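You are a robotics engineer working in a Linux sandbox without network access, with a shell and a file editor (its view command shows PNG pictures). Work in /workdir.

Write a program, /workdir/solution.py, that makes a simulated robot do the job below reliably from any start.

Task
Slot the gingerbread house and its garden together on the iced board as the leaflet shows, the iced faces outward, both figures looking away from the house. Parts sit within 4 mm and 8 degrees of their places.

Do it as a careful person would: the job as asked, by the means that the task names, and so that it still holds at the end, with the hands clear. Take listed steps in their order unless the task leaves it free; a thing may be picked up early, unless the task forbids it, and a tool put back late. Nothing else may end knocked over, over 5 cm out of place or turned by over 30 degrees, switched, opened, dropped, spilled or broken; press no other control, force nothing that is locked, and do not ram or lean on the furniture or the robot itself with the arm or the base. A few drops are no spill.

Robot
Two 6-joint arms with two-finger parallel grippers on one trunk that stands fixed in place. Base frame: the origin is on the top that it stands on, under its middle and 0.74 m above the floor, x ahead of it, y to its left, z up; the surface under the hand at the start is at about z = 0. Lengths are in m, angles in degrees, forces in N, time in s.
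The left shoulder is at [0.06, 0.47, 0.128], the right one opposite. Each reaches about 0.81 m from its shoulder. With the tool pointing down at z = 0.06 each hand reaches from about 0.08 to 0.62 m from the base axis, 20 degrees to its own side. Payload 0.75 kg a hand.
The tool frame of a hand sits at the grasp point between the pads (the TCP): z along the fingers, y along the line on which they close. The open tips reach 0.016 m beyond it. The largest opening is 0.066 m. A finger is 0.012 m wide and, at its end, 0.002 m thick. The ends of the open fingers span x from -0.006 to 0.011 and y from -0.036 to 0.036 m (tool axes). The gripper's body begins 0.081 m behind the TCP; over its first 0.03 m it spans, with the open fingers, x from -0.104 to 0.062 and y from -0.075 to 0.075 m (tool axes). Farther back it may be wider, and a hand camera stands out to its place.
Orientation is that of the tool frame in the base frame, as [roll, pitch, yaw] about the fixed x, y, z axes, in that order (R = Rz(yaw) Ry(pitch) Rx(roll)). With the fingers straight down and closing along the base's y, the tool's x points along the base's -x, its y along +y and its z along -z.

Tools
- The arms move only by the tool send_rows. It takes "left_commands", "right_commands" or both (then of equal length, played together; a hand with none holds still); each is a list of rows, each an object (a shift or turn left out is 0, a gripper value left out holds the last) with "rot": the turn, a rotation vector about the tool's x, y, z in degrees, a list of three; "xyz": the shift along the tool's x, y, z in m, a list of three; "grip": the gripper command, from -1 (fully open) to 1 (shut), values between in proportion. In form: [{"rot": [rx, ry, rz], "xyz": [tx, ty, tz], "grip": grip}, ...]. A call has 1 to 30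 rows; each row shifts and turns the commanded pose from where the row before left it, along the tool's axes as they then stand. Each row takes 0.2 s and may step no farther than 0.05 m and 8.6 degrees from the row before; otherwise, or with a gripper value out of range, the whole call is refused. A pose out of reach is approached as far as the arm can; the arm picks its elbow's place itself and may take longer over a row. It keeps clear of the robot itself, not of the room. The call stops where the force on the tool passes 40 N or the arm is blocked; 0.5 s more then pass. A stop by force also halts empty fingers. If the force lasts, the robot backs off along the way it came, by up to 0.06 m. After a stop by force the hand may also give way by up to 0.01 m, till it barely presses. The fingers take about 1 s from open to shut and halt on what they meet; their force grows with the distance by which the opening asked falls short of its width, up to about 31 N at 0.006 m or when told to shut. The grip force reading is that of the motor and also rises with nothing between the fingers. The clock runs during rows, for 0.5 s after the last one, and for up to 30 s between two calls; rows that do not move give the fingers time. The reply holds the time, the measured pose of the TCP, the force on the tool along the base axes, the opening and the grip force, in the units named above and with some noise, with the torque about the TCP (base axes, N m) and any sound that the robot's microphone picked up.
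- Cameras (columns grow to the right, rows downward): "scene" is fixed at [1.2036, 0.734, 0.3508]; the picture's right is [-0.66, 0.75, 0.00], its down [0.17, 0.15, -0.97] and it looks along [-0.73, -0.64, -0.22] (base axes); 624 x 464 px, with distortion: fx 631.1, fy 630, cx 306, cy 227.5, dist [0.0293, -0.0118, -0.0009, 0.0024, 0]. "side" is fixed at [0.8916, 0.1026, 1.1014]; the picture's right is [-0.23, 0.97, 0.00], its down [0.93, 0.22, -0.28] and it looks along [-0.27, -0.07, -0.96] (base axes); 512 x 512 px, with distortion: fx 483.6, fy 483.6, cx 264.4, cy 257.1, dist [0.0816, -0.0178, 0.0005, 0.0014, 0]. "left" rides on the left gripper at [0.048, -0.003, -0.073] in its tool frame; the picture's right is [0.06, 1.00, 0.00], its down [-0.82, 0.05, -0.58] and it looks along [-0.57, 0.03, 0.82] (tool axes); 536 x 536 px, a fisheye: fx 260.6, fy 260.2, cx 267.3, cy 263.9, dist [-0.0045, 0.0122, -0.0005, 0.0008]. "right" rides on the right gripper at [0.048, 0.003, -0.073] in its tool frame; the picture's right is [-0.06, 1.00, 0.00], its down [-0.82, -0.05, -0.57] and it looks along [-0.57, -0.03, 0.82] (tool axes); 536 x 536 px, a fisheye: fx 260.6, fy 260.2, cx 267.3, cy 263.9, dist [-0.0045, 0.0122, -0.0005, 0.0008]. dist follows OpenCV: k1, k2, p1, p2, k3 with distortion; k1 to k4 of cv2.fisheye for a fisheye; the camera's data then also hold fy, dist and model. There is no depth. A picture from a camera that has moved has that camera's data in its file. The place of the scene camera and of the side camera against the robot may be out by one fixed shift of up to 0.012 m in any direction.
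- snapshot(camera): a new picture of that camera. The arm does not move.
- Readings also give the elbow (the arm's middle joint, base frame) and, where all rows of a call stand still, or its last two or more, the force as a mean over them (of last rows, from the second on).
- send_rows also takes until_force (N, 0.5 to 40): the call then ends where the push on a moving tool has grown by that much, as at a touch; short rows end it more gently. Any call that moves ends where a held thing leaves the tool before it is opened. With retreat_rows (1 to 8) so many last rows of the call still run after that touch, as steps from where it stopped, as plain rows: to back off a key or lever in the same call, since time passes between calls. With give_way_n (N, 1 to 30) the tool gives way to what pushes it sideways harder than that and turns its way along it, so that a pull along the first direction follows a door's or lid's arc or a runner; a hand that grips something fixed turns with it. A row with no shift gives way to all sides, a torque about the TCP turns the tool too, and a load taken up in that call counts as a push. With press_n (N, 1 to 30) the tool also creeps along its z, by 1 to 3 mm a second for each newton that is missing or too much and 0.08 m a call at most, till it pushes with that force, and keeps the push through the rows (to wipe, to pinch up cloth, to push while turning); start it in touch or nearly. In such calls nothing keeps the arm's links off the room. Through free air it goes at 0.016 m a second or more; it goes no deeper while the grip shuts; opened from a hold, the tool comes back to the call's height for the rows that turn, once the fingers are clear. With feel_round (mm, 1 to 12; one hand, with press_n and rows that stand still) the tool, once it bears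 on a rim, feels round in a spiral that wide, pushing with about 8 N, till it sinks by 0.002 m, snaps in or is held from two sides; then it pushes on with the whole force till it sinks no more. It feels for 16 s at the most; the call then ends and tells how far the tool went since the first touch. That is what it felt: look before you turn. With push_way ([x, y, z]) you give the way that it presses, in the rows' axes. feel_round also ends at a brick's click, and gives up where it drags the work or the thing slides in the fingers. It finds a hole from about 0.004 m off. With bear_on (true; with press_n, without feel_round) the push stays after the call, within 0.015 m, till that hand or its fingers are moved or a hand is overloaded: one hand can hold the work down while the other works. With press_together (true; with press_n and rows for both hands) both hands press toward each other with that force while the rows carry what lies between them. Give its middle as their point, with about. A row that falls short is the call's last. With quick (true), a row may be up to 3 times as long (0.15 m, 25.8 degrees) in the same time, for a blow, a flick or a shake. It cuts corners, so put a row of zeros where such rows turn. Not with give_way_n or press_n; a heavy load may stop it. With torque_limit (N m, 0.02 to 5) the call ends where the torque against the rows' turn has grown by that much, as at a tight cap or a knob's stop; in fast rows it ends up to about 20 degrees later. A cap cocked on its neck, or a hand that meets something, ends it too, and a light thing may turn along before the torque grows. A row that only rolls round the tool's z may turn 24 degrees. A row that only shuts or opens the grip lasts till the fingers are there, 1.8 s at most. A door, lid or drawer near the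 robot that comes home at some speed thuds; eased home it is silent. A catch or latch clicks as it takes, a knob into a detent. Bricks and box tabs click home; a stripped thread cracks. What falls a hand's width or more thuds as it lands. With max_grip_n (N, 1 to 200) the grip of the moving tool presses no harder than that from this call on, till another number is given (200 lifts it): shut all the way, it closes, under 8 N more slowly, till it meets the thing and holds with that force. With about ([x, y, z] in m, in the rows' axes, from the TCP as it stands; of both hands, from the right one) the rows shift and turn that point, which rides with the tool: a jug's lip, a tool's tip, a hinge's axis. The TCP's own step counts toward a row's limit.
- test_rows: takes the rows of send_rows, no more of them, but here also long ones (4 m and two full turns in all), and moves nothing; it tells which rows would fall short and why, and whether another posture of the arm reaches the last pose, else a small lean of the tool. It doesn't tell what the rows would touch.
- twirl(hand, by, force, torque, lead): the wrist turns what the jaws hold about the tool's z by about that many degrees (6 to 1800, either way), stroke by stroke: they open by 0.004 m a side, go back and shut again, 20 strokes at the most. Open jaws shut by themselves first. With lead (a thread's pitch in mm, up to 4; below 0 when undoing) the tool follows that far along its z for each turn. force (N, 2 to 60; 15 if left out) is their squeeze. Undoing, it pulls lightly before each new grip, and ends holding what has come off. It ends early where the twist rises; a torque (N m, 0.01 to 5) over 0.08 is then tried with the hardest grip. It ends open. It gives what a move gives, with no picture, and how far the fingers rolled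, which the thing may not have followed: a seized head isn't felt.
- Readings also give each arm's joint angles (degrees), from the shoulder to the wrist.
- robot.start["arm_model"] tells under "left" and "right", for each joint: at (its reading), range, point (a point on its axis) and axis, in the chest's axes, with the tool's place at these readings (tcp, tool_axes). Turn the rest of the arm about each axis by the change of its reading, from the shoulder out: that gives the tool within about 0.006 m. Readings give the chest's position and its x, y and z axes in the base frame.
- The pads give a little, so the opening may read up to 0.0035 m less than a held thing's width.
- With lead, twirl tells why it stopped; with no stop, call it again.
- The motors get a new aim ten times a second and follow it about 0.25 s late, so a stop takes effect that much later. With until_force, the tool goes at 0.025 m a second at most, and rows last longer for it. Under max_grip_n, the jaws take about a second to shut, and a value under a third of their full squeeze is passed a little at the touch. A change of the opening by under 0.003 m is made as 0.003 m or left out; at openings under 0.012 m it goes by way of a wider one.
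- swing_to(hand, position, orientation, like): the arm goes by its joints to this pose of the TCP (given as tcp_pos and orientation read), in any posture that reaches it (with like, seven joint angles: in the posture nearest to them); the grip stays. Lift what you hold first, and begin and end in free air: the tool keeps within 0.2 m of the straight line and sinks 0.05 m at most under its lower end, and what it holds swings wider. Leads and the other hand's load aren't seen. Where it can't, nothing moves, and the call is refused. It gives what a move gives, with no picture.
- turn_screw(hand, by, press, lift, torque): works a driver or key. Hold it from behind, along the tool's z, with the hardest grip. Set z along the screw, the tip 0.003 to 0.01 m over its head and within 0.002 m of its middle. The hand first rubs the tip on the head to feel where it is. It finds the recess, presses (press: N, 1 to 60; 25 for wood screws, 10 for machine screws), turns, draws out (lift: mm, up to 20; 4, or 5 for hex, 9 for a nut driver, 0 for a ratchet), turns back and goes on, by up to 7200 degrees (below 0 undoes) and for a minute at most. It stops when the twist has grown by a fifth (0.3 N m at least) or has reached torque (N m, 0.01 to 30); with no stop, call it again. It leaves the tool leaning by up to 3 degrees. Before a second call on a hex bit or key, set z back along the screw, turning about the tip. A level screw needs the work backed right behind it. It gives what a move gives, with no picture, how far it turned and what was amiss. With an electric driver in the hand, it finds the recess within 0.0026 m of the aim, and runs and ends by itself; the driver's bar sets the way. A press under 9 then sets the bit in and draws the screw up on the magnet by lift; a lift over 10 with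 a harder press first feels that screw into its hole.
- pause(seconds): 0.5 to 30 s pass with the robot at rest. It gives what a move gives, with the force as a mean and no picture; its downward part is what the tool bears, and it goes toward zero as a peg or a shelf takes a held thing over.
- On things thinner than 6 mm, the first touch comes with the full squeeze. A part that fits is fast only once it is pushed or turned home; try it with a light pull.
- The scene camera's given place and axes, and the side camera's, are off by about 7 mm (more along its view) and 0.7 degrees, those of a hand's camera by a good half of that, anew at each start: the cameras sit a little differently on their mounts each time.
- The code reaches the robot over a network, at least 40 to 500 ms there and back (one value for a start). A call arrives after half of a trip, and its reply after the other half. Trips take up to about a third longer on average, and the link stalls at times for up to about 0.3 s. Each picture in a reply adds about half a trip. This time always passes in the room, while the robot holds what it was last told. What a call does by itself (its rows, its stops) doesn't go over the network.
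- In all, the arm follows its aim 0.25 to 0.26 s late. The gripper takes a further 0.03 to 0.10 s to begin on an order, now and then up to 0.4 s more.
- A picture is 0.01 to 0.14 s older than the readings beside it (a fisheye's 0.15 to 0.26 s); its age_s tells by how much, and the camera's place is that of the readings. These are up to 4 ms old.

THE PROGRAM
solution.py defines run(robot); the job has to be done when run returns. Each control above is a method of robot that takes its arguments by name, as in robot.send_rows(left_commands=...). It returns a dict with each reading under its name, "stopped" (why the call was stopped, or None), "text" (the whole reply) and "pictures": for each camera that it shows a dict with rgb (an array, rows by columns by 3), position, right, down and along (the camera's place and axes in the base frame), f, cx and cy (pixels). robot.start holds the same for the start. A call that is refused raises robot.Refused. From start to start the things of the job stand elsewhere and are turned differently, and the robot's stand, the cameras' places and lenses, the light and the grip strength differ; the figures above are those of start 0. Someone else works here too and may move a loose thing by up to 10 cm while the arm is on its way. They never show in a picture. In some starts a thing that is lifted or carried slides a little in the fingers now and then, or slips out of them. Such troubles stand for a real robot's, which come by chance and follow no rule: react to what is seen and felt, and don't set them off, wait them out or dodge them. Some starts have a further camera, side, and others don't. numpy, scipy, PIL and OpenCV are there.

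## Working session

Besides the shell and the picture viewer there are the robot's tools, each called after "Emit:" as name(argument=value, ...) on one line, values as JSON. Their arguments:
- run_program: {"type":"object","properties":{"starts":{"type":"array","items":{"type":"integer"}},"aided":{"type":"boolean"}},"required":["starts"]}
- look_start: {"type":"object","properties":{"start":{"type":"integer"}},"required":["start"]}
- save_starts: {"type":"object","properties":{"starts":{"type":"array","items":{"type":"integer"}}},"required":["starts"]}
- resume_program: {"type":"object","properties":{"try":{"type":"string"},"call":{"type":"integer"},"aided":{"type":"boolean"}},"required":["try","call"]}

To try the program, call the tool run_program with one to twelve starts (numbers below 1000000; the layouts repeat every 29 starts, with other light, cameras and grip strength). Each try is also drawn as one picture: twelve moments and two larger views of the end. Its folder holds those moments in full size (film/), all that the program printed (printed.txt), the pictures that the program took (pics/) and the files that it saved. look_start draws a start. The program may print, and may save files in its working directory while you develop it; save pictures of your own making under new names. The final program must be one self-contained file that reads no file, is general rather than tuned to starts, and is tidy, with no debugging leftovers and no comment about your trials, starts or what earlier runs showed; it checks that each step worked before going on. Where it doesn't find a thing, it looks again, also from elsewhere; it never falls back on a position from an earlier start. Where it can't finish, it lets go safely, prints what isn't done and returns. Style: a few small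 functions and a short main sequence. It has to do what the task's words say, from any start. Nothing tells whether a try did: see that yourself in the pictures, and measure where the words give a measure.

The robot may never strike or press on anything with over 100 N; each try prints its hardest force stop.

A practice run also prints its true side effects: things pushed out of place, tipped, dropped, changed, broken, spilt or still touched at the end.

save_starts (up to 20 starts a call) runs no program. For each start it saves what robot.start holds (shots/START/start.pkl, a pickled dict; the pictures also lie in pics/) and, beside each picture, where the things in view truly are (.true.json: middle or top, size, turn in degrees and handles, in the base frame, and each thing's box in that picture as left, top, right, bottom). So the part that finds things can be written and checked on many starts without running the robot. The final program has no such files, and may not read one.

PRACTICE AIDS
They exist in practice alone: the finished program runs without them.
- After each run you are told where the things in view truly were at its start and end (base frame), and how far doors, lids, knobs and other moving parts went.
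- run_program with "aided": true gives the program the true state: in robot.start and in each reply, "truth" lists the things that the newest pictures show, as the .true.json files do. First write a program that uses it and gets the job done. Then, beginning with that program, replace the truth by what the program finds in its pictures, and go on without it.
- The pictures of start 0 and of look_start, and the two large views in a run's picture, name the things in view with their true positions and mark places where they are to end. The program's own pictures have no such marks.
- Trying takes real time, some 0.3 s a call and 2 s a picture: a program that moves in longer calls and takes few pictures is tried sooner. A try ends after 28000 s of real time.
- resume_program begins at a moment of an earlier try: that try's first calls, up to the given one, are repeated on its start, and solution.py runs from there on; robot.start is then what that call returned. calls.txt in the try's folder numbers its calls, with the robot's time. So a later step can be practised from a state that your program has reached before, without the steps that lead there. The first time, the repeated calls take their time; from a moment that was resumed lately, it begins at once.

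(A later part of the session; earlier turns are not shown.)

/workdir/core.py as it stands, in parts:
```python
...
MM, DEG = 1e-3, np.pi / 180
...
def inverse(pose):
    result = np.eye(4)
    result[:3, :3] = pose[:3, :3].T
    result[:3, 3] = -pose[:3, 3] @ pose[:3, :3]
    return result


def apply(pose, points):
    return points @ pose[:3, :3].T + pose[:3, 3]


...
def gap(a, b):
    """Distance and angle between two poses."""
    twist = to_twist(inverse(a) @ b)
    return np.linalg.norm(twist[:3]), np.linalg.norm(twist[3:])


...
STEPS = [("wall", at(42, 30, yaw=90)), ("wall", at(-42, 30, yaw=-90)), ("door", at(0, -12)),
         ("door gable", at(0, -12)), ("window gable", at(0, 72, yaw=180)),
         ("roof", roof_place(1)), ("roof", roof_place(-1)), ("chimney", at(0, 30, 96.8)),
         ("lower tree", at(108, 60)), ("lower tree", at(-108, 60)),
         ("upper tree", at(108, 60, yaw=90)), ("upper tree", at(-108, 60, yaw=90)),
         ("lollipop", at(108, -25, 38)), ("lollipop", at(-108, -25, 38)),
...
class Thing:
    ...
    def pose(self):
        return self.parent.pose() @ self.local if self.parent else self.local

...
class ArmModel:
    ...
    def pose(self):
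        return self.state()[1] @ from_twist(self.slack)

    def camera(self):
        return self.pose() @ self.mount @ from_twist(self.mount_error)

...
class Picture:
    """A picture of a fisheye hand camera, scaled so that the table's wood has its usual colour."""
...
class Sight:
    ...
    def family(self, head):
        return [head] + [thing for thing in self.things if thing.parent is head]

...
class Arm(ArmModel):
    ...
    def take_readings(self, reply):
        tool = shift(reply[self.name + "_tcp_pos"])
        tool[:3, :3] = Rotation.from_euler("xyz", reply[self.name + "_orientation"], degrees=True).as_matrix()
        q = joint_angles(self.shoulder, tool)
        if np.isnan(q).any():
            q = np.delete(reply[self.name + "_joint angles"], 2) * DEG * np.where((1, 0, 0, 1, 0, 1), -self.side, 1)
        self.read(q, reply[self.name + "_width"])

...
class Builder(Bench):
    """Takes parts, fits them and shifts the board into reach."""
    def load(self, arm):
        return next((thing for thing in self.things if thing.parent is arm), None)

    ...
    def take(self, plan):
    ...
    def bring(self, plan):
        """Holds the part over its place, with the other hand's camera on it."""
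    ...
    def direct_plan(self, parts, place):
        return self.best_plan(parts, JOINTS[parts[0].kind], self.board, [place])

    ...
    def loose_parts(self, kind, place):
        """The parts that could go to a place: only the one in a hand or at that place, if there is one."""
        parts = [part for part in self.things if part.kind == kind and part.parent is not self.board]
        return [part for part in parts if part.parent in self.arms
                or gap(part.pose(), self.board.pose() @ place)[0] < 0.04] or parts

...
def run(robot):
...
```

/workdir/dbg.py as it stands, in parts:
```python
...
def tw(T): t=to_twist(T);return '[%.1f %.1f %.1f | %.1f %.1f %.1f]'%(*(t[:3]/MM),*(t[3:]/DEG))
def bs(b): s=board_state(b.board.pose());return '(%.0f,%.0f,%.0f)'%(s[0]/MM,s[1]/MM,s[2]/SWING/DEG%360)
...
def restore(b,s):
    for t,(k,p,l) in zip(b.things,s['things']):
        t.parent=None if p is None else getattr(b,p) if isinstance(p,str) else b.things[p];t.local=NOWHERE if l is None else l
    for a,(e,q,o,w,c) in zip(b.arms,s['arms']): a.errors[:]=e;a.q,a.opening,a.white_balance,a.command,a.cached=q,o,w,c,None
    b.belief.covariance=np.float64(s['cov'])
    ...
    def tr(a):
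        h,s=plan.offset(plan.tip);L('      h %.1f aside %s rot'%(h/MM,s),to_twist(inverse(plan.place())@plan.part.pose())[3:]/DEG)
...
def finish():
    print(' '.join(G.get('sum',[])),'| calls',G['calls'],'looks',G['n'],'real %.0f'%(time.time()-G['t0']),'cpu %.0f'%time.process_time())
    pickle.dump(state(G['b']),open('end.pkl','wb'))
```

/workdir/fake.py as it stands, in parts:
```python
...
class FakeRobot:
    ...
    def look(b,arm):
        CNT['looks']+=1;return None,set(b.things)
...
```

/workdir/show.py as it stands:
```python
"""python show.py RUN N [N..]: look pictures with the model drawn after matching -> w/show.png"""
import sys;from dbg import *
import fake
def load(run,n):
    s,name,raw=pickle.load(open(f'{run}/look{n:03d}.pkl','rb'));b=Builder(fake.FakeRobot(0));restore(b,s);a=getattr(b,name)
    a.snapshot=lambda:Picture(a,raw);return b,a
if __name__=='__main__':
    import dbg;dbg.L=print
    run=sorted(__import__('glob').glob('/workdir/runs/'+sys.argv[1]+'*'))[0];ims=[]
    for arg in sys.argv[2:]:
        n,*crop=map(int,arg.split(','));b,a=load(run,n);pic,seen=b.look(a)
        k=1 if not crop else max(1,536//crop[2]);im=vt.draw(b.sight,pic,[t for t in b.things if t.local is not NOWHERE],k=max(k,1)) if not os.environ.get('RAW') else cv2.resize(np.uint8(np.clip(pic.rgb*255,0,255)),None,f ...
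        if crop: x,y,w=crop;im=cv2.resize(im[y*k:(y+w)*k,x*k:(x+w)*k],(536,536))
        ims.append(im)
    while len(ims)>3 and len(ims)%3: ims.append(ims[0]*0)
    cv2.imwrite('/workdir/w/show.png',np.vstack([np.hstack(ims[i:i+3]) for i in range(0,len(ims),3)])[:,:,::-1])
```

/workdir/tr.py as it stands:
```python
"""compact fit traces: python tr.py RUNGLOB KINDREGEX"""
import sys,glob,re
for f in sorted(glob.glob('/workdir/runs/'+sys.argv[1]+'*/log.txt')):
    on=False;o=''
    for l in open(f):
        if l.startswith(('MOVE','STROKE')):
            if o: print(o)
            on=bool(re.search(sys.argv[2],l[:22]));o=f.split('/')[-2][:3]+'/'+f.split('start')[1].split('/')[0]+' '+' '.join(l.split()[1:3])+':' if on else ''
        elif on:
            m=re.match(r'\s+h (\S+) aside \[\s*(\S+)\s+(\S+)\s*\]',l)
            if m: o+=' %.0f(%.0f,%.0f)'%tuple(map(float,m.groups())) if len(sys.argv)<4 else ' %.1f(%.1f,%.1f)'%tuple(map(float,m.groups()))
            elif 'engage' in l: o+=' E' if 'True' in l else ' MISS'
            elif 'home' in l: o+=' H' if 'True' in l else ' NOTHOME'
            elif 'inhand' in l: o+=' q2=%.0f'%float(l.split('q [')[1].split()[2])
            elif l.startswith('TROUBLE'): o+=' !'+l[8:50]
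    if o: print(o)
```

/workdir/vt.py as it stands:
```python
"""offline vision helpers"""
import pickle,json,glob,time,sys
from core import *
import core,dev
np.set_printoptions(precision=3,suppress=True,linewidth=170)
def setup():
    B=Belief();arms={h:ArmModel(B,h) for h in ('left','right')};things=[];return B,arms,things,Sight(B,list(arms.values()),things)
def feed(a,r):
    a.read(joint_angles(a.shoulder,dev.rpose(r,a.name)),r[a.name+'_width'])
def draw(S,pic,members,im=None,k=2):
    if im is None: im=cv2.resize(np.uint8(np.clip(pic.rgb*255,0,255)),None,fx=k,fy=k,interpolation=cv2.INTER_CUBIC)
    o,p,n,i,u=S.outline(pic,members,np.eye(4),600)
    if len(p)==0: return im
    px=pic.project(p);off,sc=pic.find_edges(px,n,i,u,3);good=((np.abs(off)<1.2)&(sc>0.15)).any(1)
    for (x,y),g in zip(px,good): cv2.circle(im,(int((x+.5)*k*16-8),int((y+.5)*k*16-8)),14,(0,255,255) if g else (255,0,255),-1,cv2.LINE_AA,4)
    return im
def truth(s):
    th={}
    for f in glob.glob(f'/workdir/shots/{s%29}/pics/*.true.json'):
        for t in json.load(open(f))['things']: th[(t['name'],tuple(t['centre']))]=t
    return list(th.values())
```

```bash
cd /workdir && grep -v -e '^      ' runs/025_start22/log.txt | sed -n '/DONE window/,/MOVE chimney/p' | cut -c1-170
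```

```text
DONE window gable misses 0 seen at [-1.5 -2.0 -1.6 | -0.1 0.3 0.1]
MOVE roof left cost 0.0 width 6 lean 0 tip 0 grasp at [ 4.  0. 33.] board (399,-46,270) call 308 t 251
   look 51 l board:100/42 !leafle:23/117 rack:73/292 lollip:94/79
   look 52 l !leafle:33/30 rack:89/283
   grip roof w 4.7 err [-0.1 0.5 0.7 | -0.2 0.0 -0.1] q [ -27.6   13.2  101.3   -0.2   66.5 -115.5]
   look 53 r board:86/124 leafle:99/113 rack:80/35 rack:85/112 roof:97/220 lollip:95/46
   look 54 l board:84/145 rack:97/371 roof:100/31
   inhand [0.2 0.1 -0.5 | -0.4 0.1 -0.0] q [-45.5  39.3  61.5 -44.4  49.6 -25.2]
    engage 11 [0. 0.] True
    home False
   look 55 r board:78/132 leafle:100/109 rack:82/40 rack:89/111 roof:97/210 lollip:91/47
   look 56 l board:53/159 rack:99/354 roof:100/33
    engage 11 [0. 0.] True
    home True
   look 57 r board:90/151 leafle:100/113 rack:88/42 rack:86/111 roof:96/219 lollip:91/48
   look 58 l board:70/166 rack:98/383 roof:100/20
DONE roof misses 0 seen at [-0.9 1.8 0.4 | 0.6 0.1 -0.1]
STROKE (398,-45,270) to [ 455.   25. -150.] n 18 call 363
   look 59 r board:100/64 leafle:65/72 rack:61/31 rack:85/27 lollip:83/71 !lollip:54/24
   grip board w 15.6 err [0.5 0.1 -0.4 | -0.2 0.2 -0.0] q [ 49.3  13.3 114.6  15.7  41.1 -52.1]
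   look 60 r board:85/40 !leafle:8/23 !rack:38/63 lollip:92/42 !lollip:58/17
   look 61 r board:84/38 !leafle:40/20 lollip:84/26
   look 62 r board:81/38 !leafle:30/23 rack:66/287
   look 63 r board:68/69 leafle:55/45
   look 64 r board:79/67 leafle:52/46
   look 65 r board:78/65 leafle:50/46
   look 66 r !board:39/61 leafle:55/54
   stroke end (457,23,210)
MOVE roof left cost 1.5 width 6 lean 38 tip 0 grasp at [67.  0.  3.] board (457,23,210) call 394 t 335
   look 67 l !board:0/18 !leafle:14/113 rack:90/201 lollip:68/57
   look 68 l !board:1/51 leafle:54/51 rack:80/341 lollip:100/52
   grip roof w 4.7 err [-0.6 -0.1 -0.1 | -0.1 -0.3 0.2] q [  0.7   4.5 130.2 -46.   58.1 -57.6]
TROUBLE the right arm stopped: stopped in row 4 (right hand): the force on the tool passed its limit at 40 N (the readings are from after the stop); the commanded pose is
MOVE roof left cost 0.1 width 5 lean 37 tip 0 grasp at [67.5  0.   2.7] board (457,23,210) call 413 t 361
TROUBLE the right arm stopped: stopped in row 3 (right hand): the force on the tool passed its limit at 40 N (the readings are from after the stop); the commanded pose is
MOVE roof left cost 0.1 width 5 lean 37 tip 0 grasp at [67.5  0.   2.7] board (457,23,210) call 414 t 362
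   look 69 r !board:2/82 rack:86/470 roof:94/143 lollip:63/101
   look 70 l !board:13/151 roof:92/26
TROUBLE the board is not seen where it should be call 425 inspect <bring <carry_out <place <build
   look 71 l !leafle:0/77 rack:96/118 roof:92/42 lollip:90/111 lollip:96/54
   look 72 l !leafle:13/172 rack:85/492 roof:94/37 lollip:68/54 lollip:60/25
   look 73 l !leafle:0/131 rack:97/125 roof:87/40
MOVE roof left cost 0.2 width 5 lean 37 tip 0 grasp at [66.8  0.   2.9] board (436,-24,201) call 439 t 389
   look 74 r board:83/81 leafle:54/37 rack:80/255 roof:93/177 lollip:100/29 lollip:54/104
   look 75 l !board:58/148 !rack:93/15 roof:97/41
   inhand [0.1 0.1 -0.1 | -0.1 -0.1 -0.0] q [-56.5  25.9  94.8  81.4  29.3 144.5]
    engage 11 [0. 0.] True
    home True
   look 76 r board:87/85 leafle:68/29 rack:82/256 roof:99/150 lollip:100/27 lollip:54/105
   look 77 l board:52/162 rack:94/139 roof:100/34
DONE roof misses 0 seen at [-0.5 0.8 -0.8 | 0.2 -0.4 0.2]
MOVE chimney left cost 0.8 width 30 lean 30 tip 0 grasp at [ 0.  3. 27.] board (436,-25,201) call 461 t 407
```

View /workdir/runs/025_start22/film.png

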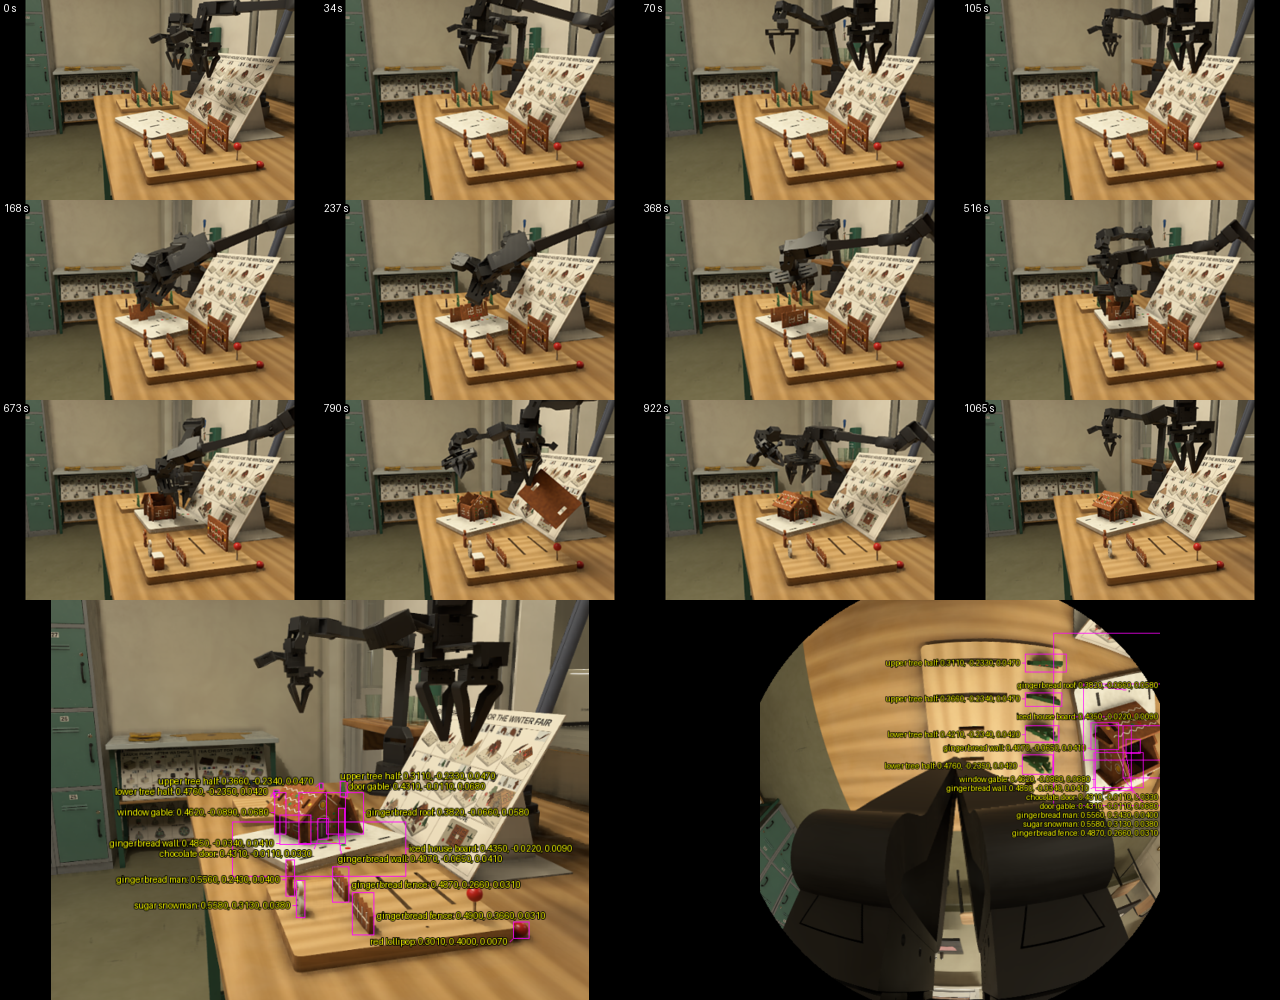

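```bash
cd /workdir && python show.py 025_start22 59 63 65 66 68 69 >/dev/null; sed -n 385,415p runs/025_start22/calls.txt | tr '\n' ';'
```

```text
385 702.5 s send_rows;386 703.8 s pause;387 704.1 s snapshot;388 705.5 s send_rows;389 706.7 s pause;390 707.0 s snapshot;391 708.3 s send_rows;392 710.5 s send_rows;393 711.8 s pause;394 712.0 s snapshot;395 718.1 s send_rows;396 719.1 s swing_to;397 720.4 s pause;398 720.6 s snapshot;399 725.6 s send_rows;400 726.6 s swing_to;401 727.9 s pause;402 728.1 s snapshot;403 730.1 s send_rows;404 732.5 s send_rows;405 734.1 s send_rows;406 735.7 s send_rows;407 737.6 s send_rows;408 739.2 s send_rows;409 740.6 s send_rows;410 742.4 s send_rows;411 743.9 s send_rows;412 746.0 s send_rows;413 748.4 s send_rows;414 749.6 s send_rows;415 755.0 s send_rows;
```

View /workdir/w/show.png

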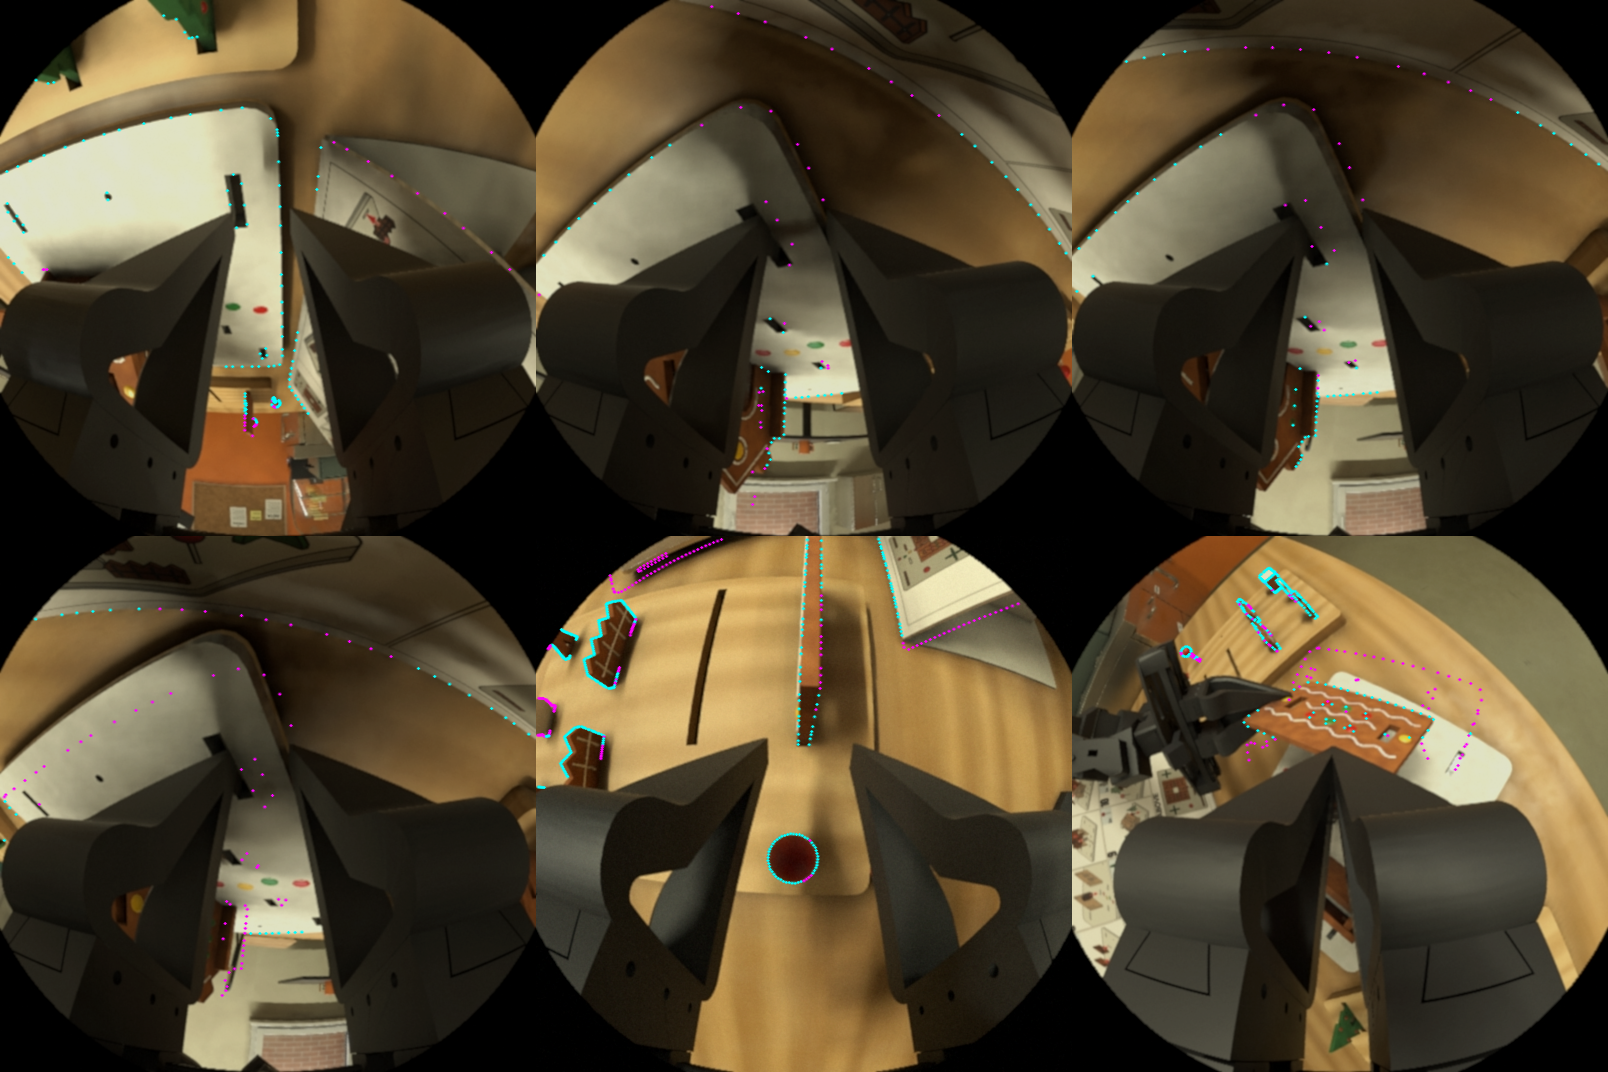

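```bash
cd /workdir && cat > st.py <<'E'
"""per look during strokes: board state, twist, finger depth"""
import sys,glob,re
from dbg import *
import fake,dbg
b=Builder(fake.FakeRobot(0))
for f in sorted(glob.glob('/workdir/runs/'+sys.argv[1]+'*/log.txt')):
    on=False;run=os.path.dirname(f)
    for l in open(f):
        if l.startswith('STROKE'): on=1;o=run[-11:]+' '+l[7:].split(' n ')[0]+'\n   '
        elif on and 'grip board' in l: on=2;o+='w'+l.split()[3]
        elif on==2 and l.startswith('   look'):
            n=int(l.split()[1]);s,name,raw=pickle.load(open(f'{run}/look{n:03d}.pkl','rb'));restore(b,s);a=getattr(b,name)
            nx=f'{run}/look{n+1:03d}.pkl'
            a.snapshot=lambda:Picture(a,raw);dbg.L=lambda *a:None;b.look(a)
            h=inverse(b.board.pose())@a.pose();tip=apply(h,np.array([3,0,16])*MM)/MM
            o+=' |%s%s tw%.0f tip(%.0f,%.0f,%.0f) o%.1f'%(name[0],bs(b),(np.arctan2(h[0,1],h[1,1])/DEG+90)%180-90,*tip,a.opening/MM)
        elif on and ('stroke end' in l or 'TROUBLE' in l): on=False;print(o)
E
python st.py '02[45]' | cut -c1-420
```

```text
/024_start3 (471,3,166) to [430. -10. 182.]
   w15.6 |l(459,-2,170) tw-0 tip(95,-101,-5) o15.6 |l(436,-7,183) tw-0 tip(95,-101,-5) o15.6 |l(436,-7,183) tw-0 tip(96,-103,31) o21.5
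/024_start3 (436,-7,183) to [ 445.  -10. -163.]
   w15.6 |l(448,-14,182) tw-0 tip(95,-102,-5) o15.6 |l(442,-20,192) tw-4 tip(95,-102,-5) o16.1 |l(441,-19,192) tw-3 tip(95,-102,30) o21.1
/024_start3 (441,-19,192) to [ 445.  -10. -163.]
   w15.6 |l(443,-16,195) tw-1 tip(95,-102,-7) o15.6 |l(443,-16,195) tw-1 tip(96,-104,28) o21.7
/024_start3 (441,-13,193) to [ 455.    0. -220.]
   w15.6 |l(455,-1,190) tw-1 tip(95,-102,-8) o15.6 |l(476,19,177) tw3 tip(95,-102,-8) o16.1 |l(488,18,156) tw10 tip(94,-101,-8) o17.7 |l(467,6,143) tw11 tip(94,-101,-8) o17.7 |l(466,6,143) tw10 tip(93,-103,28) o21.7
/024_start3 (466,6,143) to [455.   0. 140.]
   w15.6 |l(465,6,142) tw0 tip(96,-102,-6) o15.6 |l(465,6,142) tw1 tip(96,-102,30) o21.5
/024_start3 (465,6,142) to [455.   0. 140.]
   w15.6 |l(463,5,142) tw0 tip(96,-102,-8) o15.6 |l(463,6,142) tw1 tip(95,-102,28) o21.5
025_start13 (542,52,84) to [455.  20. 120.]
   w44.5 |l(531,49,86) tw0 tip(108,88,-6) o44.5 |l(506,36,99) tw-1 tip(108,87,-5) o44.5 |l(500,35,119) tw-2 tip(108,87,-5) o44.8 |l(463,29,123) tw-0 tip(109,87,-5) o44.5 |l(453,19,120) tw1 tip(109,87,-5) o44.5 |l(452,20,120) tw0 tip(108,87,29) o51.7
025_start13 (453,14,120) to [430. -30. 180.]
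   w15.6 |l(462,28,119) tw0 tip(95,-102,-6) o15.6 |l(446,32,134) tw-9 tip(96,-102,-6) o17.5 |l(442,21,155) tw-19 tip(96,-102,-6) o20.5 |l(460,16,182) tw-16 tip(97,-102,-5) o19.4 |l(452,-6,191) tw-4 tip(98,-102,-6) o16.3 |l(452,-8,191) tw9 tip(100,-101,-6) o17.5 |l(453,-9,191) tw9 tip(100,-103,28) o21.7
025_start13 (453,-9,191) to [ 430.  -30. -180.]
   w15.6 |l(463,-4,184) tw3 tip(95,-102,-6) o16.0 |l(448,-16,185) tw5 tip(95,-102,-6) o16.7 |l(447,-17,185) tw12 tip(97,-102,-6) o18.6 |l(447,-17,185) tw11 tip(96,-105,19) o17.9
025_start13 (447,-17,185) to [ 430.  -30. -180.]
   w15.6 |l(439,-20,184) tw2 tip(95,-102,-6) o16.0 |l(439,-21,184) tw6 tip(96,-102,-6) o16.7 |l(439,-21,184) tw6 tip(96,-101,29) o20.9
025_start13 (439,-21,184) to [ 430.  -30. -180.]
   w15.6 |l(445,-18,181) tw1 tip(94,-102,-5) o15.6 |l(439,-23,182) tw1 tip(94,-102,-5) o15.6 |l(435,-27,182) tw2 tip(95,-102,-5) o16.0 |l(435,-27,182) tw2 tip(95,-104,29) o20.9
025_start22 (460,11,288) to [400. -45. -90.]
   w44.5 |l(457,-0,285) tw1 tip(-107,88,-6) o44.5 |l(435,-18,272) tw2 tip(-107,88,-7) o44.6 |l(407,-40,271) tw1 tip(-107,88,-7) o44.5 |l(398,-46,270) tw1 tip(-107,88,-7) o44.5 |l(398,-46,270) tw1 tip(-116,88,28) o51.5
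025_start22 (398,-45,270) to [ 455.   25. -150.]
   w15.6 |r(421,-25,271) tw-0 tip(95,-102,-6) o15.6 |r(456,7,268) tw2 tip(95,-102,-6) o16.0 |r(455,28,251) tw11 tip(94,-99,-6) o18.2 |r(463,30,226) tw19 tip(93,-97,-6) o20.7 |r(457,22,210) tw18 tip(93,-96,-6) o20.5 |r(457,23,210) tw18 tip(93,-96,-6) o20.5 |r(457,23,210) tw16 tip(105,-96,0) o19.8
/025_start3 (471,3,166) to [425. -60. 180.]
   w15.6 |l(464,-6,170) tw-0 tip(95,-101,-7) o15.6 |l(451,-26,181) tw0 tip(95,-101,-7) o15.6 |l(437,-49,183) tw1 tip(95,-101,-7) o15.6 |l(426,-59,181) tw4 tip(96,-101,-7) o16.1 |l(426,-59,181) tw4 tip(95,-101,28) o21.1
/025_start3 (426,-59,181) to [ 445.   90. -195.]
   w15.6 |l(426,-37,179) tw-1 tip(96,-102,-8) o15.6 |l(441,15,179) tw-1 tip(96,-102,-8) o15.6 |l(458,54,173) tw0 tip(96,-102,-8) o15.6 |l(444,87,165) tw0 tip(96,-102,-8) o15.6 |l(443,90,164) tw0 tip(96,-102,-8) o15.6 |l(443,91,165) tw0 tip(97,-103,29) o21.5
/025_start3 (442,91,164) to [455.   0. 135.]
   w15.6 |l(451,70,164) tw-0 tip(94,-102,-7) o15.6 |l(470,32,162) tw1 tip(94,-102,-7) o15.6 |l(486,32,144) tw7 tip(94,-102,-7) o16.9 |l(473,9,140) tw10 tip(94,-102,-7) o17.9 |l(457,-3,134) tw11 tip(94,-102,-7) o17.9 |l(456,-3,134) tw11 tip(92,-102,30) o20.7
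/025_start7 (515,36,72) to [435.  20. 120.]
   w44.2 |r(492,27,71) tw-0 tip(-109,88,-9) o44.2 |r(465,18,81) tw-1 tip(-109,88,-9) o44.2 |r(467,20,105) tw-1 tip(-109,88,-9) o44.2 |r(442,16,118) tw-1 tip(-109,88,-9) o44.2 |r(434,20,120) tw-1 tip(-109,87,-8) o44.2 |r(433,20,120) tw-1 tip(-109,88,27) o51.2
/025_start7 (433,20,120) to [435. -40. 180.]
   w15.5 |l(449,27,118) tw-1 tip(95,-101,-7) o15.5 |l(441,29,136) tw-7 tip(96,-101,-7) o16.8 |l(443,21,160) tw-12 tip(95,-101,-6) o18.2 |l(454,9,182) tw-9 tip(96,-101,-6) o17.5 |l(455,-17,190) tw0 tip(97,-101,-7) o15.5 |l(449,-26,187) tw10 tip(98,-101,-7) o17.8 |l(448,-27,187) tw10 tip(98,-102,28) o21.5
/025_start7 (448,-27,187) to [ 435.  -40. -180.]
   w15.5 |l(447,-19,185) tw0 tip(95,-101,-7) o15.5 |l(446,-29,183) tw1 tip(95,-102,-7) o15.5 |l(443,-35,183) tw4 tip(95,-102,-7) o16.2 |l(442,-34,183) tw3 tip(96,-101,26) o21.1
/025_start7 (442,-34,183) to [ 440.   90. -195.]
   w15.5 |l(440,-11,181) tw-0 tip(95,-102,-7) o15.5 |l(450,39,178) tw0 tip(95,-102,-7) o15.5 |l(447,63,166) tw1 tip(95,-102,-7) o15.5 |l(439,85,164) tw0 tip(95,-102,-7) o15.5 |l(438,90,164) tw-0 tip(95,-101,-7) o15.5 |l(438,90,164) tw0 tip(95,-102,27) o21.5
/025_start7 (438,91,164) to [445.  15. 135.]
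   w15.5 |l(449,71,164) tw-0 tip(95,-102,-5) o15.5 |l(468,59,153) tw4 tip(94,-102,-6) o16.2 |l(461,23,140) tw7 tip(93,-102,-6) o16.8 |l(450,12,136) tw10 tip(93,-102,-6) o17.5 |l(450,12,136) tw10 tip(93,-102,29) o21.5
```

```bash
cd /workdir && cat >> dbg.py <<'E'
def resumed(robot,run,n):
    """builder in the state before look n of a run (resume at the pause before that snapshot)"""
    b=Builder(robot);s,name,raw=pickle.load(open(f'/workdir/runs/{run}/look{n:03d}.pkl','rb'));restore(b,s)
    for a in b.arms: a.take_readings(robot.start)
    b.look(getattr(b,name));return b
E
cat > rs.py <<'E'
"""python rs.py RUN N..: call number at which to resume for look N"""
import sys
c=[int(l.split()[0]) for l in open(f'/workdir/runs/{sys.argv[1]}/calls.txt') if 'snapshot' in l]
print([c[int(n)-1]-1 for n in sys.argv[2:]])
E
grep -v '^      ' runs/025_start3/log.txt | grep -B9 -A4 -m1 'MOVE lolli' | cut -c1-120; python rs.py 025_start3 112 113 114 115 116 117
```

```text
DONE upper tree misses 0 seen at [1.2 -0.1 0.4 | -0.1 0.0 -0.0]
   look 115 l rack:62/95 lollip:92/104
   look 116 l rack:74/31 lollip:91/112
   look 117 l rack:85/243 lollip:98/115
STUDY [612.9 463.8  10.3] axis [-0.41, 0.9, 0.15]
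   look 118 l !leafle:41/29 rack:95/108 !lollip:0/13 lollip:99/115
   look 119 l !leafle:30/89 lollip:97/100
   look 120 l board:95/62 !leafle:49/61 lollip:100/85
STUDY [292.8 277.7   9.6] axis [-0.2, 0.97, 0.15]
MOVE lollipop left cost 0.9 width 20 lean 44 tip -11 grasp at [-8.7 -2.   5.4] board (455,-4,133) call 714 t 583
   look 121 l board:100/28 rack:91/23 lollip:98/116
   look 122 l !board:83/12 !rack:100/14 lollip:97/71
TROUBLE the fingers missed the lollipop call 737 grip <take <carry_out <place <build
   look 123 l rack:79/210 lollip:90/96
[673, 687, 689, 693, 697, 701]
```

```bash
cd /workdir && python rs.py 025_start3 120 && cat > solution.py <<'E'
import sys; sys.path.insert(0,'/workdir')
from dbg import *
FORCE=12
def run(robot):
    b=resumed(robot,'025_start3',120)
    kind,place=STEPS[12];plan=b.direct_plan(b.lollipops,place);a=plan.arm
    print('grasp',plan.grasp[:3,3]/MM,plan.width,'depth',16-inverse(plan.grasp)[2,3]*1e3)
    f=robot.send_rows
    def g(**k):
        rows=k.get('left_commands',[{}])
        if rows[0].get('grip')==1: k['max_grip_n']=FORCE
        r=f(**k)
        if 'grip' in rows[0]: print('grip',rows[0]['grip'],r['left_width'],r['left_finger_force'],r['left_contact_force'],r['text'][-120:])
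        return r
    robot.send_rows=g
    try:
        b.take(plan);b.bring(plan);print('inhand',tw(plan.part.local@plan.grasp))
    except Trouble as e: print(e)
    finish()
E
```

```text
[713]
```

Emit:
resume_program(try="025_start3", call=713)

```text
start 3: the program ran to its end; ended at 1285 s after 31 calls; force stops 0; side effects: house lolly1 is still touched; picture: runs/026_start3/film.png
truly, at the start (base frame, m): iced house board middle [0.473, 0.002, 0.009], turned 165.0 degrees; chocolate door middle [0.546, -0.223, 0.035], turned 90.0 degrees; door gable middle [0.38, -0.333, 0.058], turned 90.0 degrees; window gable middle [0.325, -0.333, 0.058], turned 90.0 degrees; gingerbread man middle [0.559, 0.274, 0.04], turned 82.0 degrees; sugar snowman middle [0.568, 0.343, 0.038], turned 82.0 degrees; gingerbread wall middle [0.435, -0.333, 0.043], turned 90.0 degrees; lower tree half middle [0.436, -0.218, 0.042], turned 90.0 degrees; upper tree half middle [0.381, -0.218, 0.047], turned 90.0 degrees; gingerbread fence middle [0.492, 0.303, 0.031], turned 82.0 degrees; gingerbread wall middle [0.49, -0.333, 0.043], turned 90.0 degrees; lower tree half middle [0.491, -0.218, 0.042], turned 90.0 degrees; upper tree half middle [0.326, -0.218, 0.047], turned 90.0 degrees; gingerbread fence middle [0.505, 0.402, 0.031], turned 82.0 degrees; gingerbread roof middle [0.42, 0.328, 0.05], turned 82.0 degrees; red lollipop middle [0.301, 0.259, 0.007], turned -173.0 degrees
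truly, at the end (base frame, m): iced house board middle [0.457, -0.005, 0.009], turned 133.0 degrees; chocolate door middle [0.466, 0.003, 0.033], turned -47.0 degrees; door gable middle [0.466, 0.004, 0.068], turned 133.0 degrees; window gable middle [0.404, -0.053, 0.068], turned -47.0 degrees; gingerbread man middle [0.559, 0.274, 0.04], turned 82.0 degrees; sugar snowman middle [0.568, 0.343, 0.038], turned 82.0 degrees; gingerbread wall middle [0.463, -0.055, 0.041], turned 43.0 degrees; lower tree half middle [0.486, -0.125, 0.04], turned 133.0 degrees; upper tree half middle [0.487, -0.125, 0.057], turned 43.0 degrees; gingerbread fence middle [0.492, 0.303, 0.031], turned 82.0 degrees; gingerbread wall middle [0.407, 0.007, 0.041], turned -137.0 degrees; lower tree half middle [0.339, 0.034, 0.04], turned 133.0 degrees; upper tree half middle [0.339, 0.035, 0.057], turned 43.0 degrees; gingerbread fence middle [0.505, 0.402, 0.031], turned 82.0 degrees; gingerbread roof middle [0.41, 0.002, 0.091], turned -137.0 degrees; red lollipop middle [0.301, 0.259, 0.007], turned -173.0 degrees
grasp [-8.7 -2.   5.4] 0.02 depth 6.000000000000002
grip 0.09090909090909094 0.0298 0.0 [0.6, 0.7, -0.6] [230.0, -110.0]
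chest position: [0.0002, 0.0001, 0.1279]
chest axes: [[1.0, 0.0, 0.0], [0.0, 1.0, 0.0], [0.0, 0.0, 1.0]]
grip 1.0 0.0171 9.2 [10.5, 3.1, 4.8]  -280.0]
chest position: [0.0002, 0.0001, 0.1279]
chest axes: [[1.0, 0.0, 0.0001], [0.0, 1.0, 0.0], [-0.0001, 0.0, 1.0]]
inhand [-1.4 -0.0 0.0 | 0.3 1.0 -0.1]
 | calls 31 looks 5 real 468 cpu 4
```

```bash
cd /workdir && python tr.py '02[45]' 'wall|door [lr]|lower' | sed 's/-0\b/0/g' | cut -c1-230
```

```text
024/3 wall right: q2=66 18(2,1) 13(0,1) 15(0,2) 3(1,2) E 3(0,1) 0(1,1) H
024/3 wall right: q2=64 18(-1,-1) 14(0,-1) 14(0,-1) 14(0,-1) 9(1,-2) 8(0,0) 5(-1,0) E 5(-1,0) 0(0,0) H
024/3 door right: q2=65 17(-1,0) 11(-1,0) 15(0,2) 9(0,2) 9(0,1) 6(-1,0) E 5(-1,-1) 1(-1,-1) H
024/3 lower tree: q2=75 18(1,2) 12(1,2) 12(1,2) 13(1,2) 13(1,2) 9(0,2) 9(1,0) 8(1,-1) 9(1,-2) 8(1,-3) 9(2,-6) 8(3,-7) MISS 8(3,-7) 20(4,-7) 12(0,1) 13(0,1) 6(1,1) E 7(0,1) 1(-1,0) H
024/3 lower tree: q2=66 19(0,-3) 13(0,-2) 9(0,-2) 10(0,-2) 9(0,-1) 9(0,-1) 7(0,1) E 7(1,3) 1(1,3) H
025/13 wall right: q2=62 18(1,0) 12(1,0) 14(1,0) 12(1,0) 15(0,-1) 8(-1,-1) 8(-1,2) 7(2,3) E 6(2,3) 0(2,1) H
025/13 wall right: q2=64 19(-1,1) 13(0,1) 8(1,1) 9(0,-1) 7(-1,-2) 7(-2,-3) 3(-4,-6) E 1(-4,-6) 0(-3,-6) H
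025/13 door right: q2=78 18(-1,3) 11(-1,2) 12(-1,1) 12(-1,1) 13(-1,1) 10(1,3) 9(1,1) 5(-2,-1) E 3(-2,-2) 0(0,0) H
025/22 wall right: q2=58 17(-1,0) 10(-1,2) 12(-1,2) 14(0,1) 9(1,2) 9(1,-1) 5(-1,-2) E 3(-2,-2) 0(-2,-1) H
025/22 wall right: q2=62 17(2,0) 11(2,-2) 14(0,-1) 9(-1,-3) 9(-2,-2) 8(-2,0) 9(-2,1) 3(1,2) E 1(1,2) 0(1,1) H
025/22 door right: q2=60 18(-1,0) 12(-1,0) 14(0,-2) 10(0,-2) 10(0,-2) 9(0,-1) 9(1,1) 5(-1,3) E 3(-1,4) 0(-1,4) H
025/3 wall right: q2=66 18(2,0) 12(1,0) 15(0,1) 4(0,1) E 2(0,1) -1(-1,2) H
025/3 wall right: q2=63 17(-2,0) 13(0,-1) 4(-1,-1) E 1(-1,0) 0(0,-1) H
025/3 door right: q2=71 18(-1,0) 12(0,1) 13(0,1) 9(0,2) 9(1,1) 6(0,0) E 4(-1,0) 0(0,0) H
025/3 lower tree: q2=67 17(0,1) 13(0,-2) 8(0,-2) 9(0,-2) 8(0,-2) 9(0,-1) 6(-1,0) E 4(-1,0) 0(0,0) H
025/3 lower tree: q2=73 18(0,1) 12(0,-1) 9(1,-2) 9(1,-2) 9(1,-1) 9(1,0) 8(1,1) 8(0,1) 8(0,2) MISS 8(0,2) 23(0,1) 12(0,0) 15(0,-1) 8(0,-1) 8(0,-1) 8(0,-1) 8(0,1) 7(0,2) E 4(0,3) -1(0,2) H
025/7 wall right: q2=69 18(2,-1) 8(2,0) 15(0,-1) 8(-1,-1) 9(-2,0) 3(1,2) E 0(0,2) -1(0,1) H
025/7 wall right: q2=60 20(0,1) 11(-1,1) 12(-1,1) 15(1,2) 12(-1,1) 4(-1,0) E 1(-1,-1) 0(-1,-1) H
025/7 door right: q2=69 18(-1,1) 13(0,1) 9(0,2) 10(1,2) 6(0,0) E 3(0,-1) 0(0,-1) H
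025/7 lower tree: q2=65 18(-1,-1) 14(-1,0) 14(0,-1) 14(0,-1) 13(0,-1) 8(-1,-2) 9(-1,-1) 5(-1,0) E 9(-6,-3) 9(-6,-4) 9(-6,-5) 9(-6,-6) 9(-6,-7) 9(-6,-8) 9(-5,-9) 9(-5,-10) NOTHOME 9(-5,-10) 20(-7,-10) 14(-2,-2) 14(-2,-1) 13(-2,0) 1
025/7 lower tree: q2=71 19(1,-1) 13(1,0) 12(1,0) 13(0,0) 13(0,-1) 8(0,-1) 9(0,0) 7(1,1) 7(1,1) 6(0,2) E 4(-1,2) 0(-1,2) H
```

```bash
cd /workdir && grep -v '^      ' runs/025_start7/log.txt | grep -A22 -m1 'MOVE chimney' | cut -c1-150; grep -v '^      ' runs/025_start3/log.txt | grep -B3 -A8 -m1 'roof does not' | cut -c1-150
```

```text
MOVE chimney left cost 0.1 width 24 lean 15 tip 0 grasp at [ 3.  0. 27.] board (438,91,164) call 470 t 364
   look 84 l rack:89/401 lollip:91/35
   look 85 l rack:73/388 lollip:77/67
   grip chimney w 22.1 err [-0.6 -0.2 0.1 | 0.1 -0.3 -0.1] q [  2.1  46.8  52.8 -11.2  80.2 -87.3]
   look 86 r board:84/104 leafle:90/82 rack:89/403 chimne:70/78 lollip:98/70 lollip:88/18
   look 87 l board:96/181 leafle:87/64 rack:85/104 rack:96/321 chimne:66/54
   inhand [1.9 0.5 -0.5 | -0.4 -2.1 -0.3] q [-52.4  29.3  60.4  12.1  78.  145.6]
    engage 7 [0. 0.] True
    home True
   look 88 r board:82/100 !leafle:53/26 rack:89/403 chimne:95/99 lollip:98/99 lollip:88/18
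   look 89 l board:97/240 leafle:97/89 rack:93/145 rack:96/241 chimne:89/138
TROUBLE the chimney does not sit in its place call 508 let_go <carry_out <place <build
MOVE chimney left cost 0.0 width 24 lean 15 tip 0 grasp at [-3.  0. 30.] board (438,91,164) call 508 t 392
   look 90 l board:91/207 leafle:100/97 rack:94/200 rack:96/416 chimne:94/92
   look 91 l board:96/190 rack:85/297 rack:97/176 chimne:58/127
   grip chimney w 22.1 err [0.6 -0.1 1.1 | -0.3 0.2 0.0] q [-53.5  31.7  61.7  16.8  74.3 -38. ]
   look 92 r board:92/131 leafle:92/154 rack:91/372 rack:97/170 chimne:85/113 lollip:85/28
   look 93 l board:95/161 rack:79/268 rack:96/205 chimne:53/47
   inhand [-0.5 0.2 1.4 | 1.4 2.8 0.8] q [-52.2  30.8  57.7  12.4  78.5 -34.1]
    engage 7 [0. 0.] True
    home True
   look 94 r board:94/123 leafle:90/149 rack:92/366 rack:96/169 chimne:88/109 lollip:92/28
   look 95 l board:95/186 rack:87/250 rack:96/189 chimne:72/106
    home True
   look 68 r board:84/136 leafle:98/100 rack:87/381 rack:100/35 roof:92/162 lollip:88/97 lollip:94/91
   look 69 l board:82/174 rack:91/161 rack:82/23 roof:61/26
TROUBLE the roof does not sit in its place call 401 let_go <carry_out <place <build
MOVE roof left cost 1.9 width 6 lean 45 tip 0 grasp at [67.  0.  3.] board (442,91,164) call 401 t 323
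   look 70 l board:86/144 leafle:82/45 rack:89/29 roof:93/176 lollip:97/80
   look 71 l board:88/169 rack:100/117 rack:89/57 roof:97/42
   grip roof w 4.6 err [-0.3 -0.6 -0.1 | -0.1 -0.1 0.2] q [ -29.3   23.8  109.9 -106.7   34.3    8.5]
   look 72 r board:86/148 leafle:100/102 rack:94/226 rack:100/22 roof:91/178 lollip:89/101 lollip:92/95
   look 73 l board:84/162 rack:100/163 roof:94/52
   inhand [0.7 0.2 0.3 | -0.5 -0.1 -0.1] q [-28.7  21.7 104.5 -87.9  33.4  -6.3]
    engage 11 [0. 0.] True
```

```bash
cd /workdir && cat > t20.py <<'E'
import sys;from show import *
import dbg;dbg.L=lambda *a:None
for run,ns,k in (('025_start7',(90,91),7),('025_start3',(70,71),6),('025_start22',(83,),7)):
    b,a=load('/workdir/runs/'+run,ns[-1]);kind,place=STEPS[k]
    for p in b.loose_parts(kind,place): print(run,kind,tw(inverse(b.board.pose()@place)@p.pose()))
E
python t20.py; python show.py 025_start7 87,170,130,200 88,170,130,200 89,170,130,200 >/dev/null
```

```text
025_start7 chimney [1.1 -4.6 1.7 | -3.3 1.7 1.5]
025_start3 roof [2.2 -4.6 -0.6 | 0.6 -0.0 6.3]
025_start22 chimney [-1.8 -1.5 0.0 | -0.0 0.0 -180.0]
```

View /workdir/w/show.png

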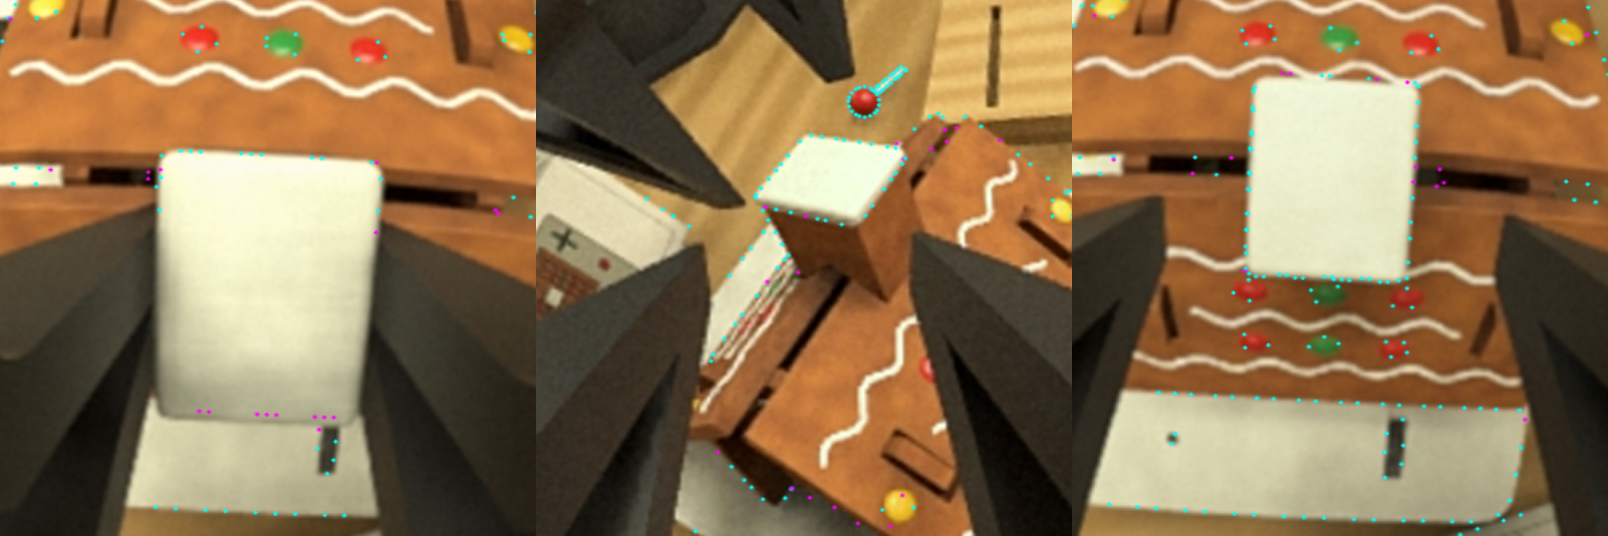

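```bash
cd /workdir && cat > t20.py <<'E'
import sys;from show import *
import dbg;dbg.L=lambda *a:None
for n in (86,87,88,89,90,91,94,95):
    b,a=load('/workdir/runs/025_start7',n);kind,place=STEPS[7];p=[t for t in b.things if t.kind=='chimney'][0]
    o=tw(inverse(b.board.pose()@place)@p.pose());b.look(a)
    print(n,a.name,o,'->',tw(inverse(b.board.pose()@place)@p.pose()),p.support,p.edges_seen,'cam',np.round((inverse(b.board.pose()@place)@a.camera())[:3,3]/MM))
for t in b.sight.family(b.board)[1:]:
    pl=min((pl for k,pl in STEPS if k==t.kind),key=lambda pl:gap(pl,t.local)[0]);print(t.kind,tw(inverse(pl)@t.local))
E
python t20.py
```

```text
86 right [7.0 -3.1 27.7 | -0.1 -0.4 0.1] -> [7.7 -3.6 28.2 | 0.2 -2.8 0.6] 0.7051282051282052 78 cam [-104.   96.  134.]
87 left [7.7 -3.4 28.4 | 0.2 -2.8 0.6] -> [7.0 -3.1 28.8 | 0.5 -3.0 0.3] 0.6666666666666666 54 cam [-15.  -6. 138.]
88 right [-0.4 0.9 0.0 | 0.0 0.0 0.0] -> [-1.5 -0.2 0.1 | -1.4 -0.3 -1.0] 0.9595959595959596 99 cam [-104.   96.  136.]
89 left [-1.5 -0.2 0.1 | -1.4 -0.3 -1.0] -> [0.2 -2.9 5.9 | -3.6 -1.6 -0.4] 0.8985507246376812 138 cam [ -7.  -2. 143.]
90 left [0.3 -2.9 6.0 | -3.6 -1.7 -0.4] -> [1.1 -4.6 1.7 | -3.3 1.7 1.4] 0.9456521739130435 92 cam [ 52. -75. 136.]
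91 left [1.1 -4.6 1.7 | -3.3 1.7 1.5] -> [0.4 -3.4 0.6 | -2.6 2.3 1.6] 0.5826771653543307 127 cam [ 73.   6. 123.]
94 right [-0.2 1.5 0.0 | 0.0 0.0 0.0] -> [0.1 0.8 -1.2 | -1.4 -0.2 -1.4] 0.8899082568807339 109 cam [-181.  173.  121.]
95 left [0.1 0.8 -1.2 | -1.4 -0.2 -1.4] -> [0.2 0.6 -1.5 | -1.3 0.6 -0.4] 0.7358490566037735 106 cam [ 74.   7. 121.]
roof [0.0 0.3 -0.1 | 0.4 0.0 -0.2]
roof [0.3 -0.2 -0.3 | 0.0 0.2 -0.3]
wall [-0.5 0.2 -0.1 | 0.1 -0.1 0.1]
wall [0.4 0.1 -0.1 | -0.6 -0.0 0.3]
door [-0.0 -0.1 -0.0 | 0.0 -0.3 -179.8]
door gable [0.0 -0.3 -0.3 | 0.0 -0.0 0.2]
window gable [-0.1 -0.5 -0.0 | -0.2 0.0 0.1]
```

```bash
cd /workdir && python show.py 025_start7 84,200,190,134 86,200,160,134 92,200,160,134 90,200,190,134 85,200,190,134 93,170,180,200 >/dev/null
```

```text
(no output)
```

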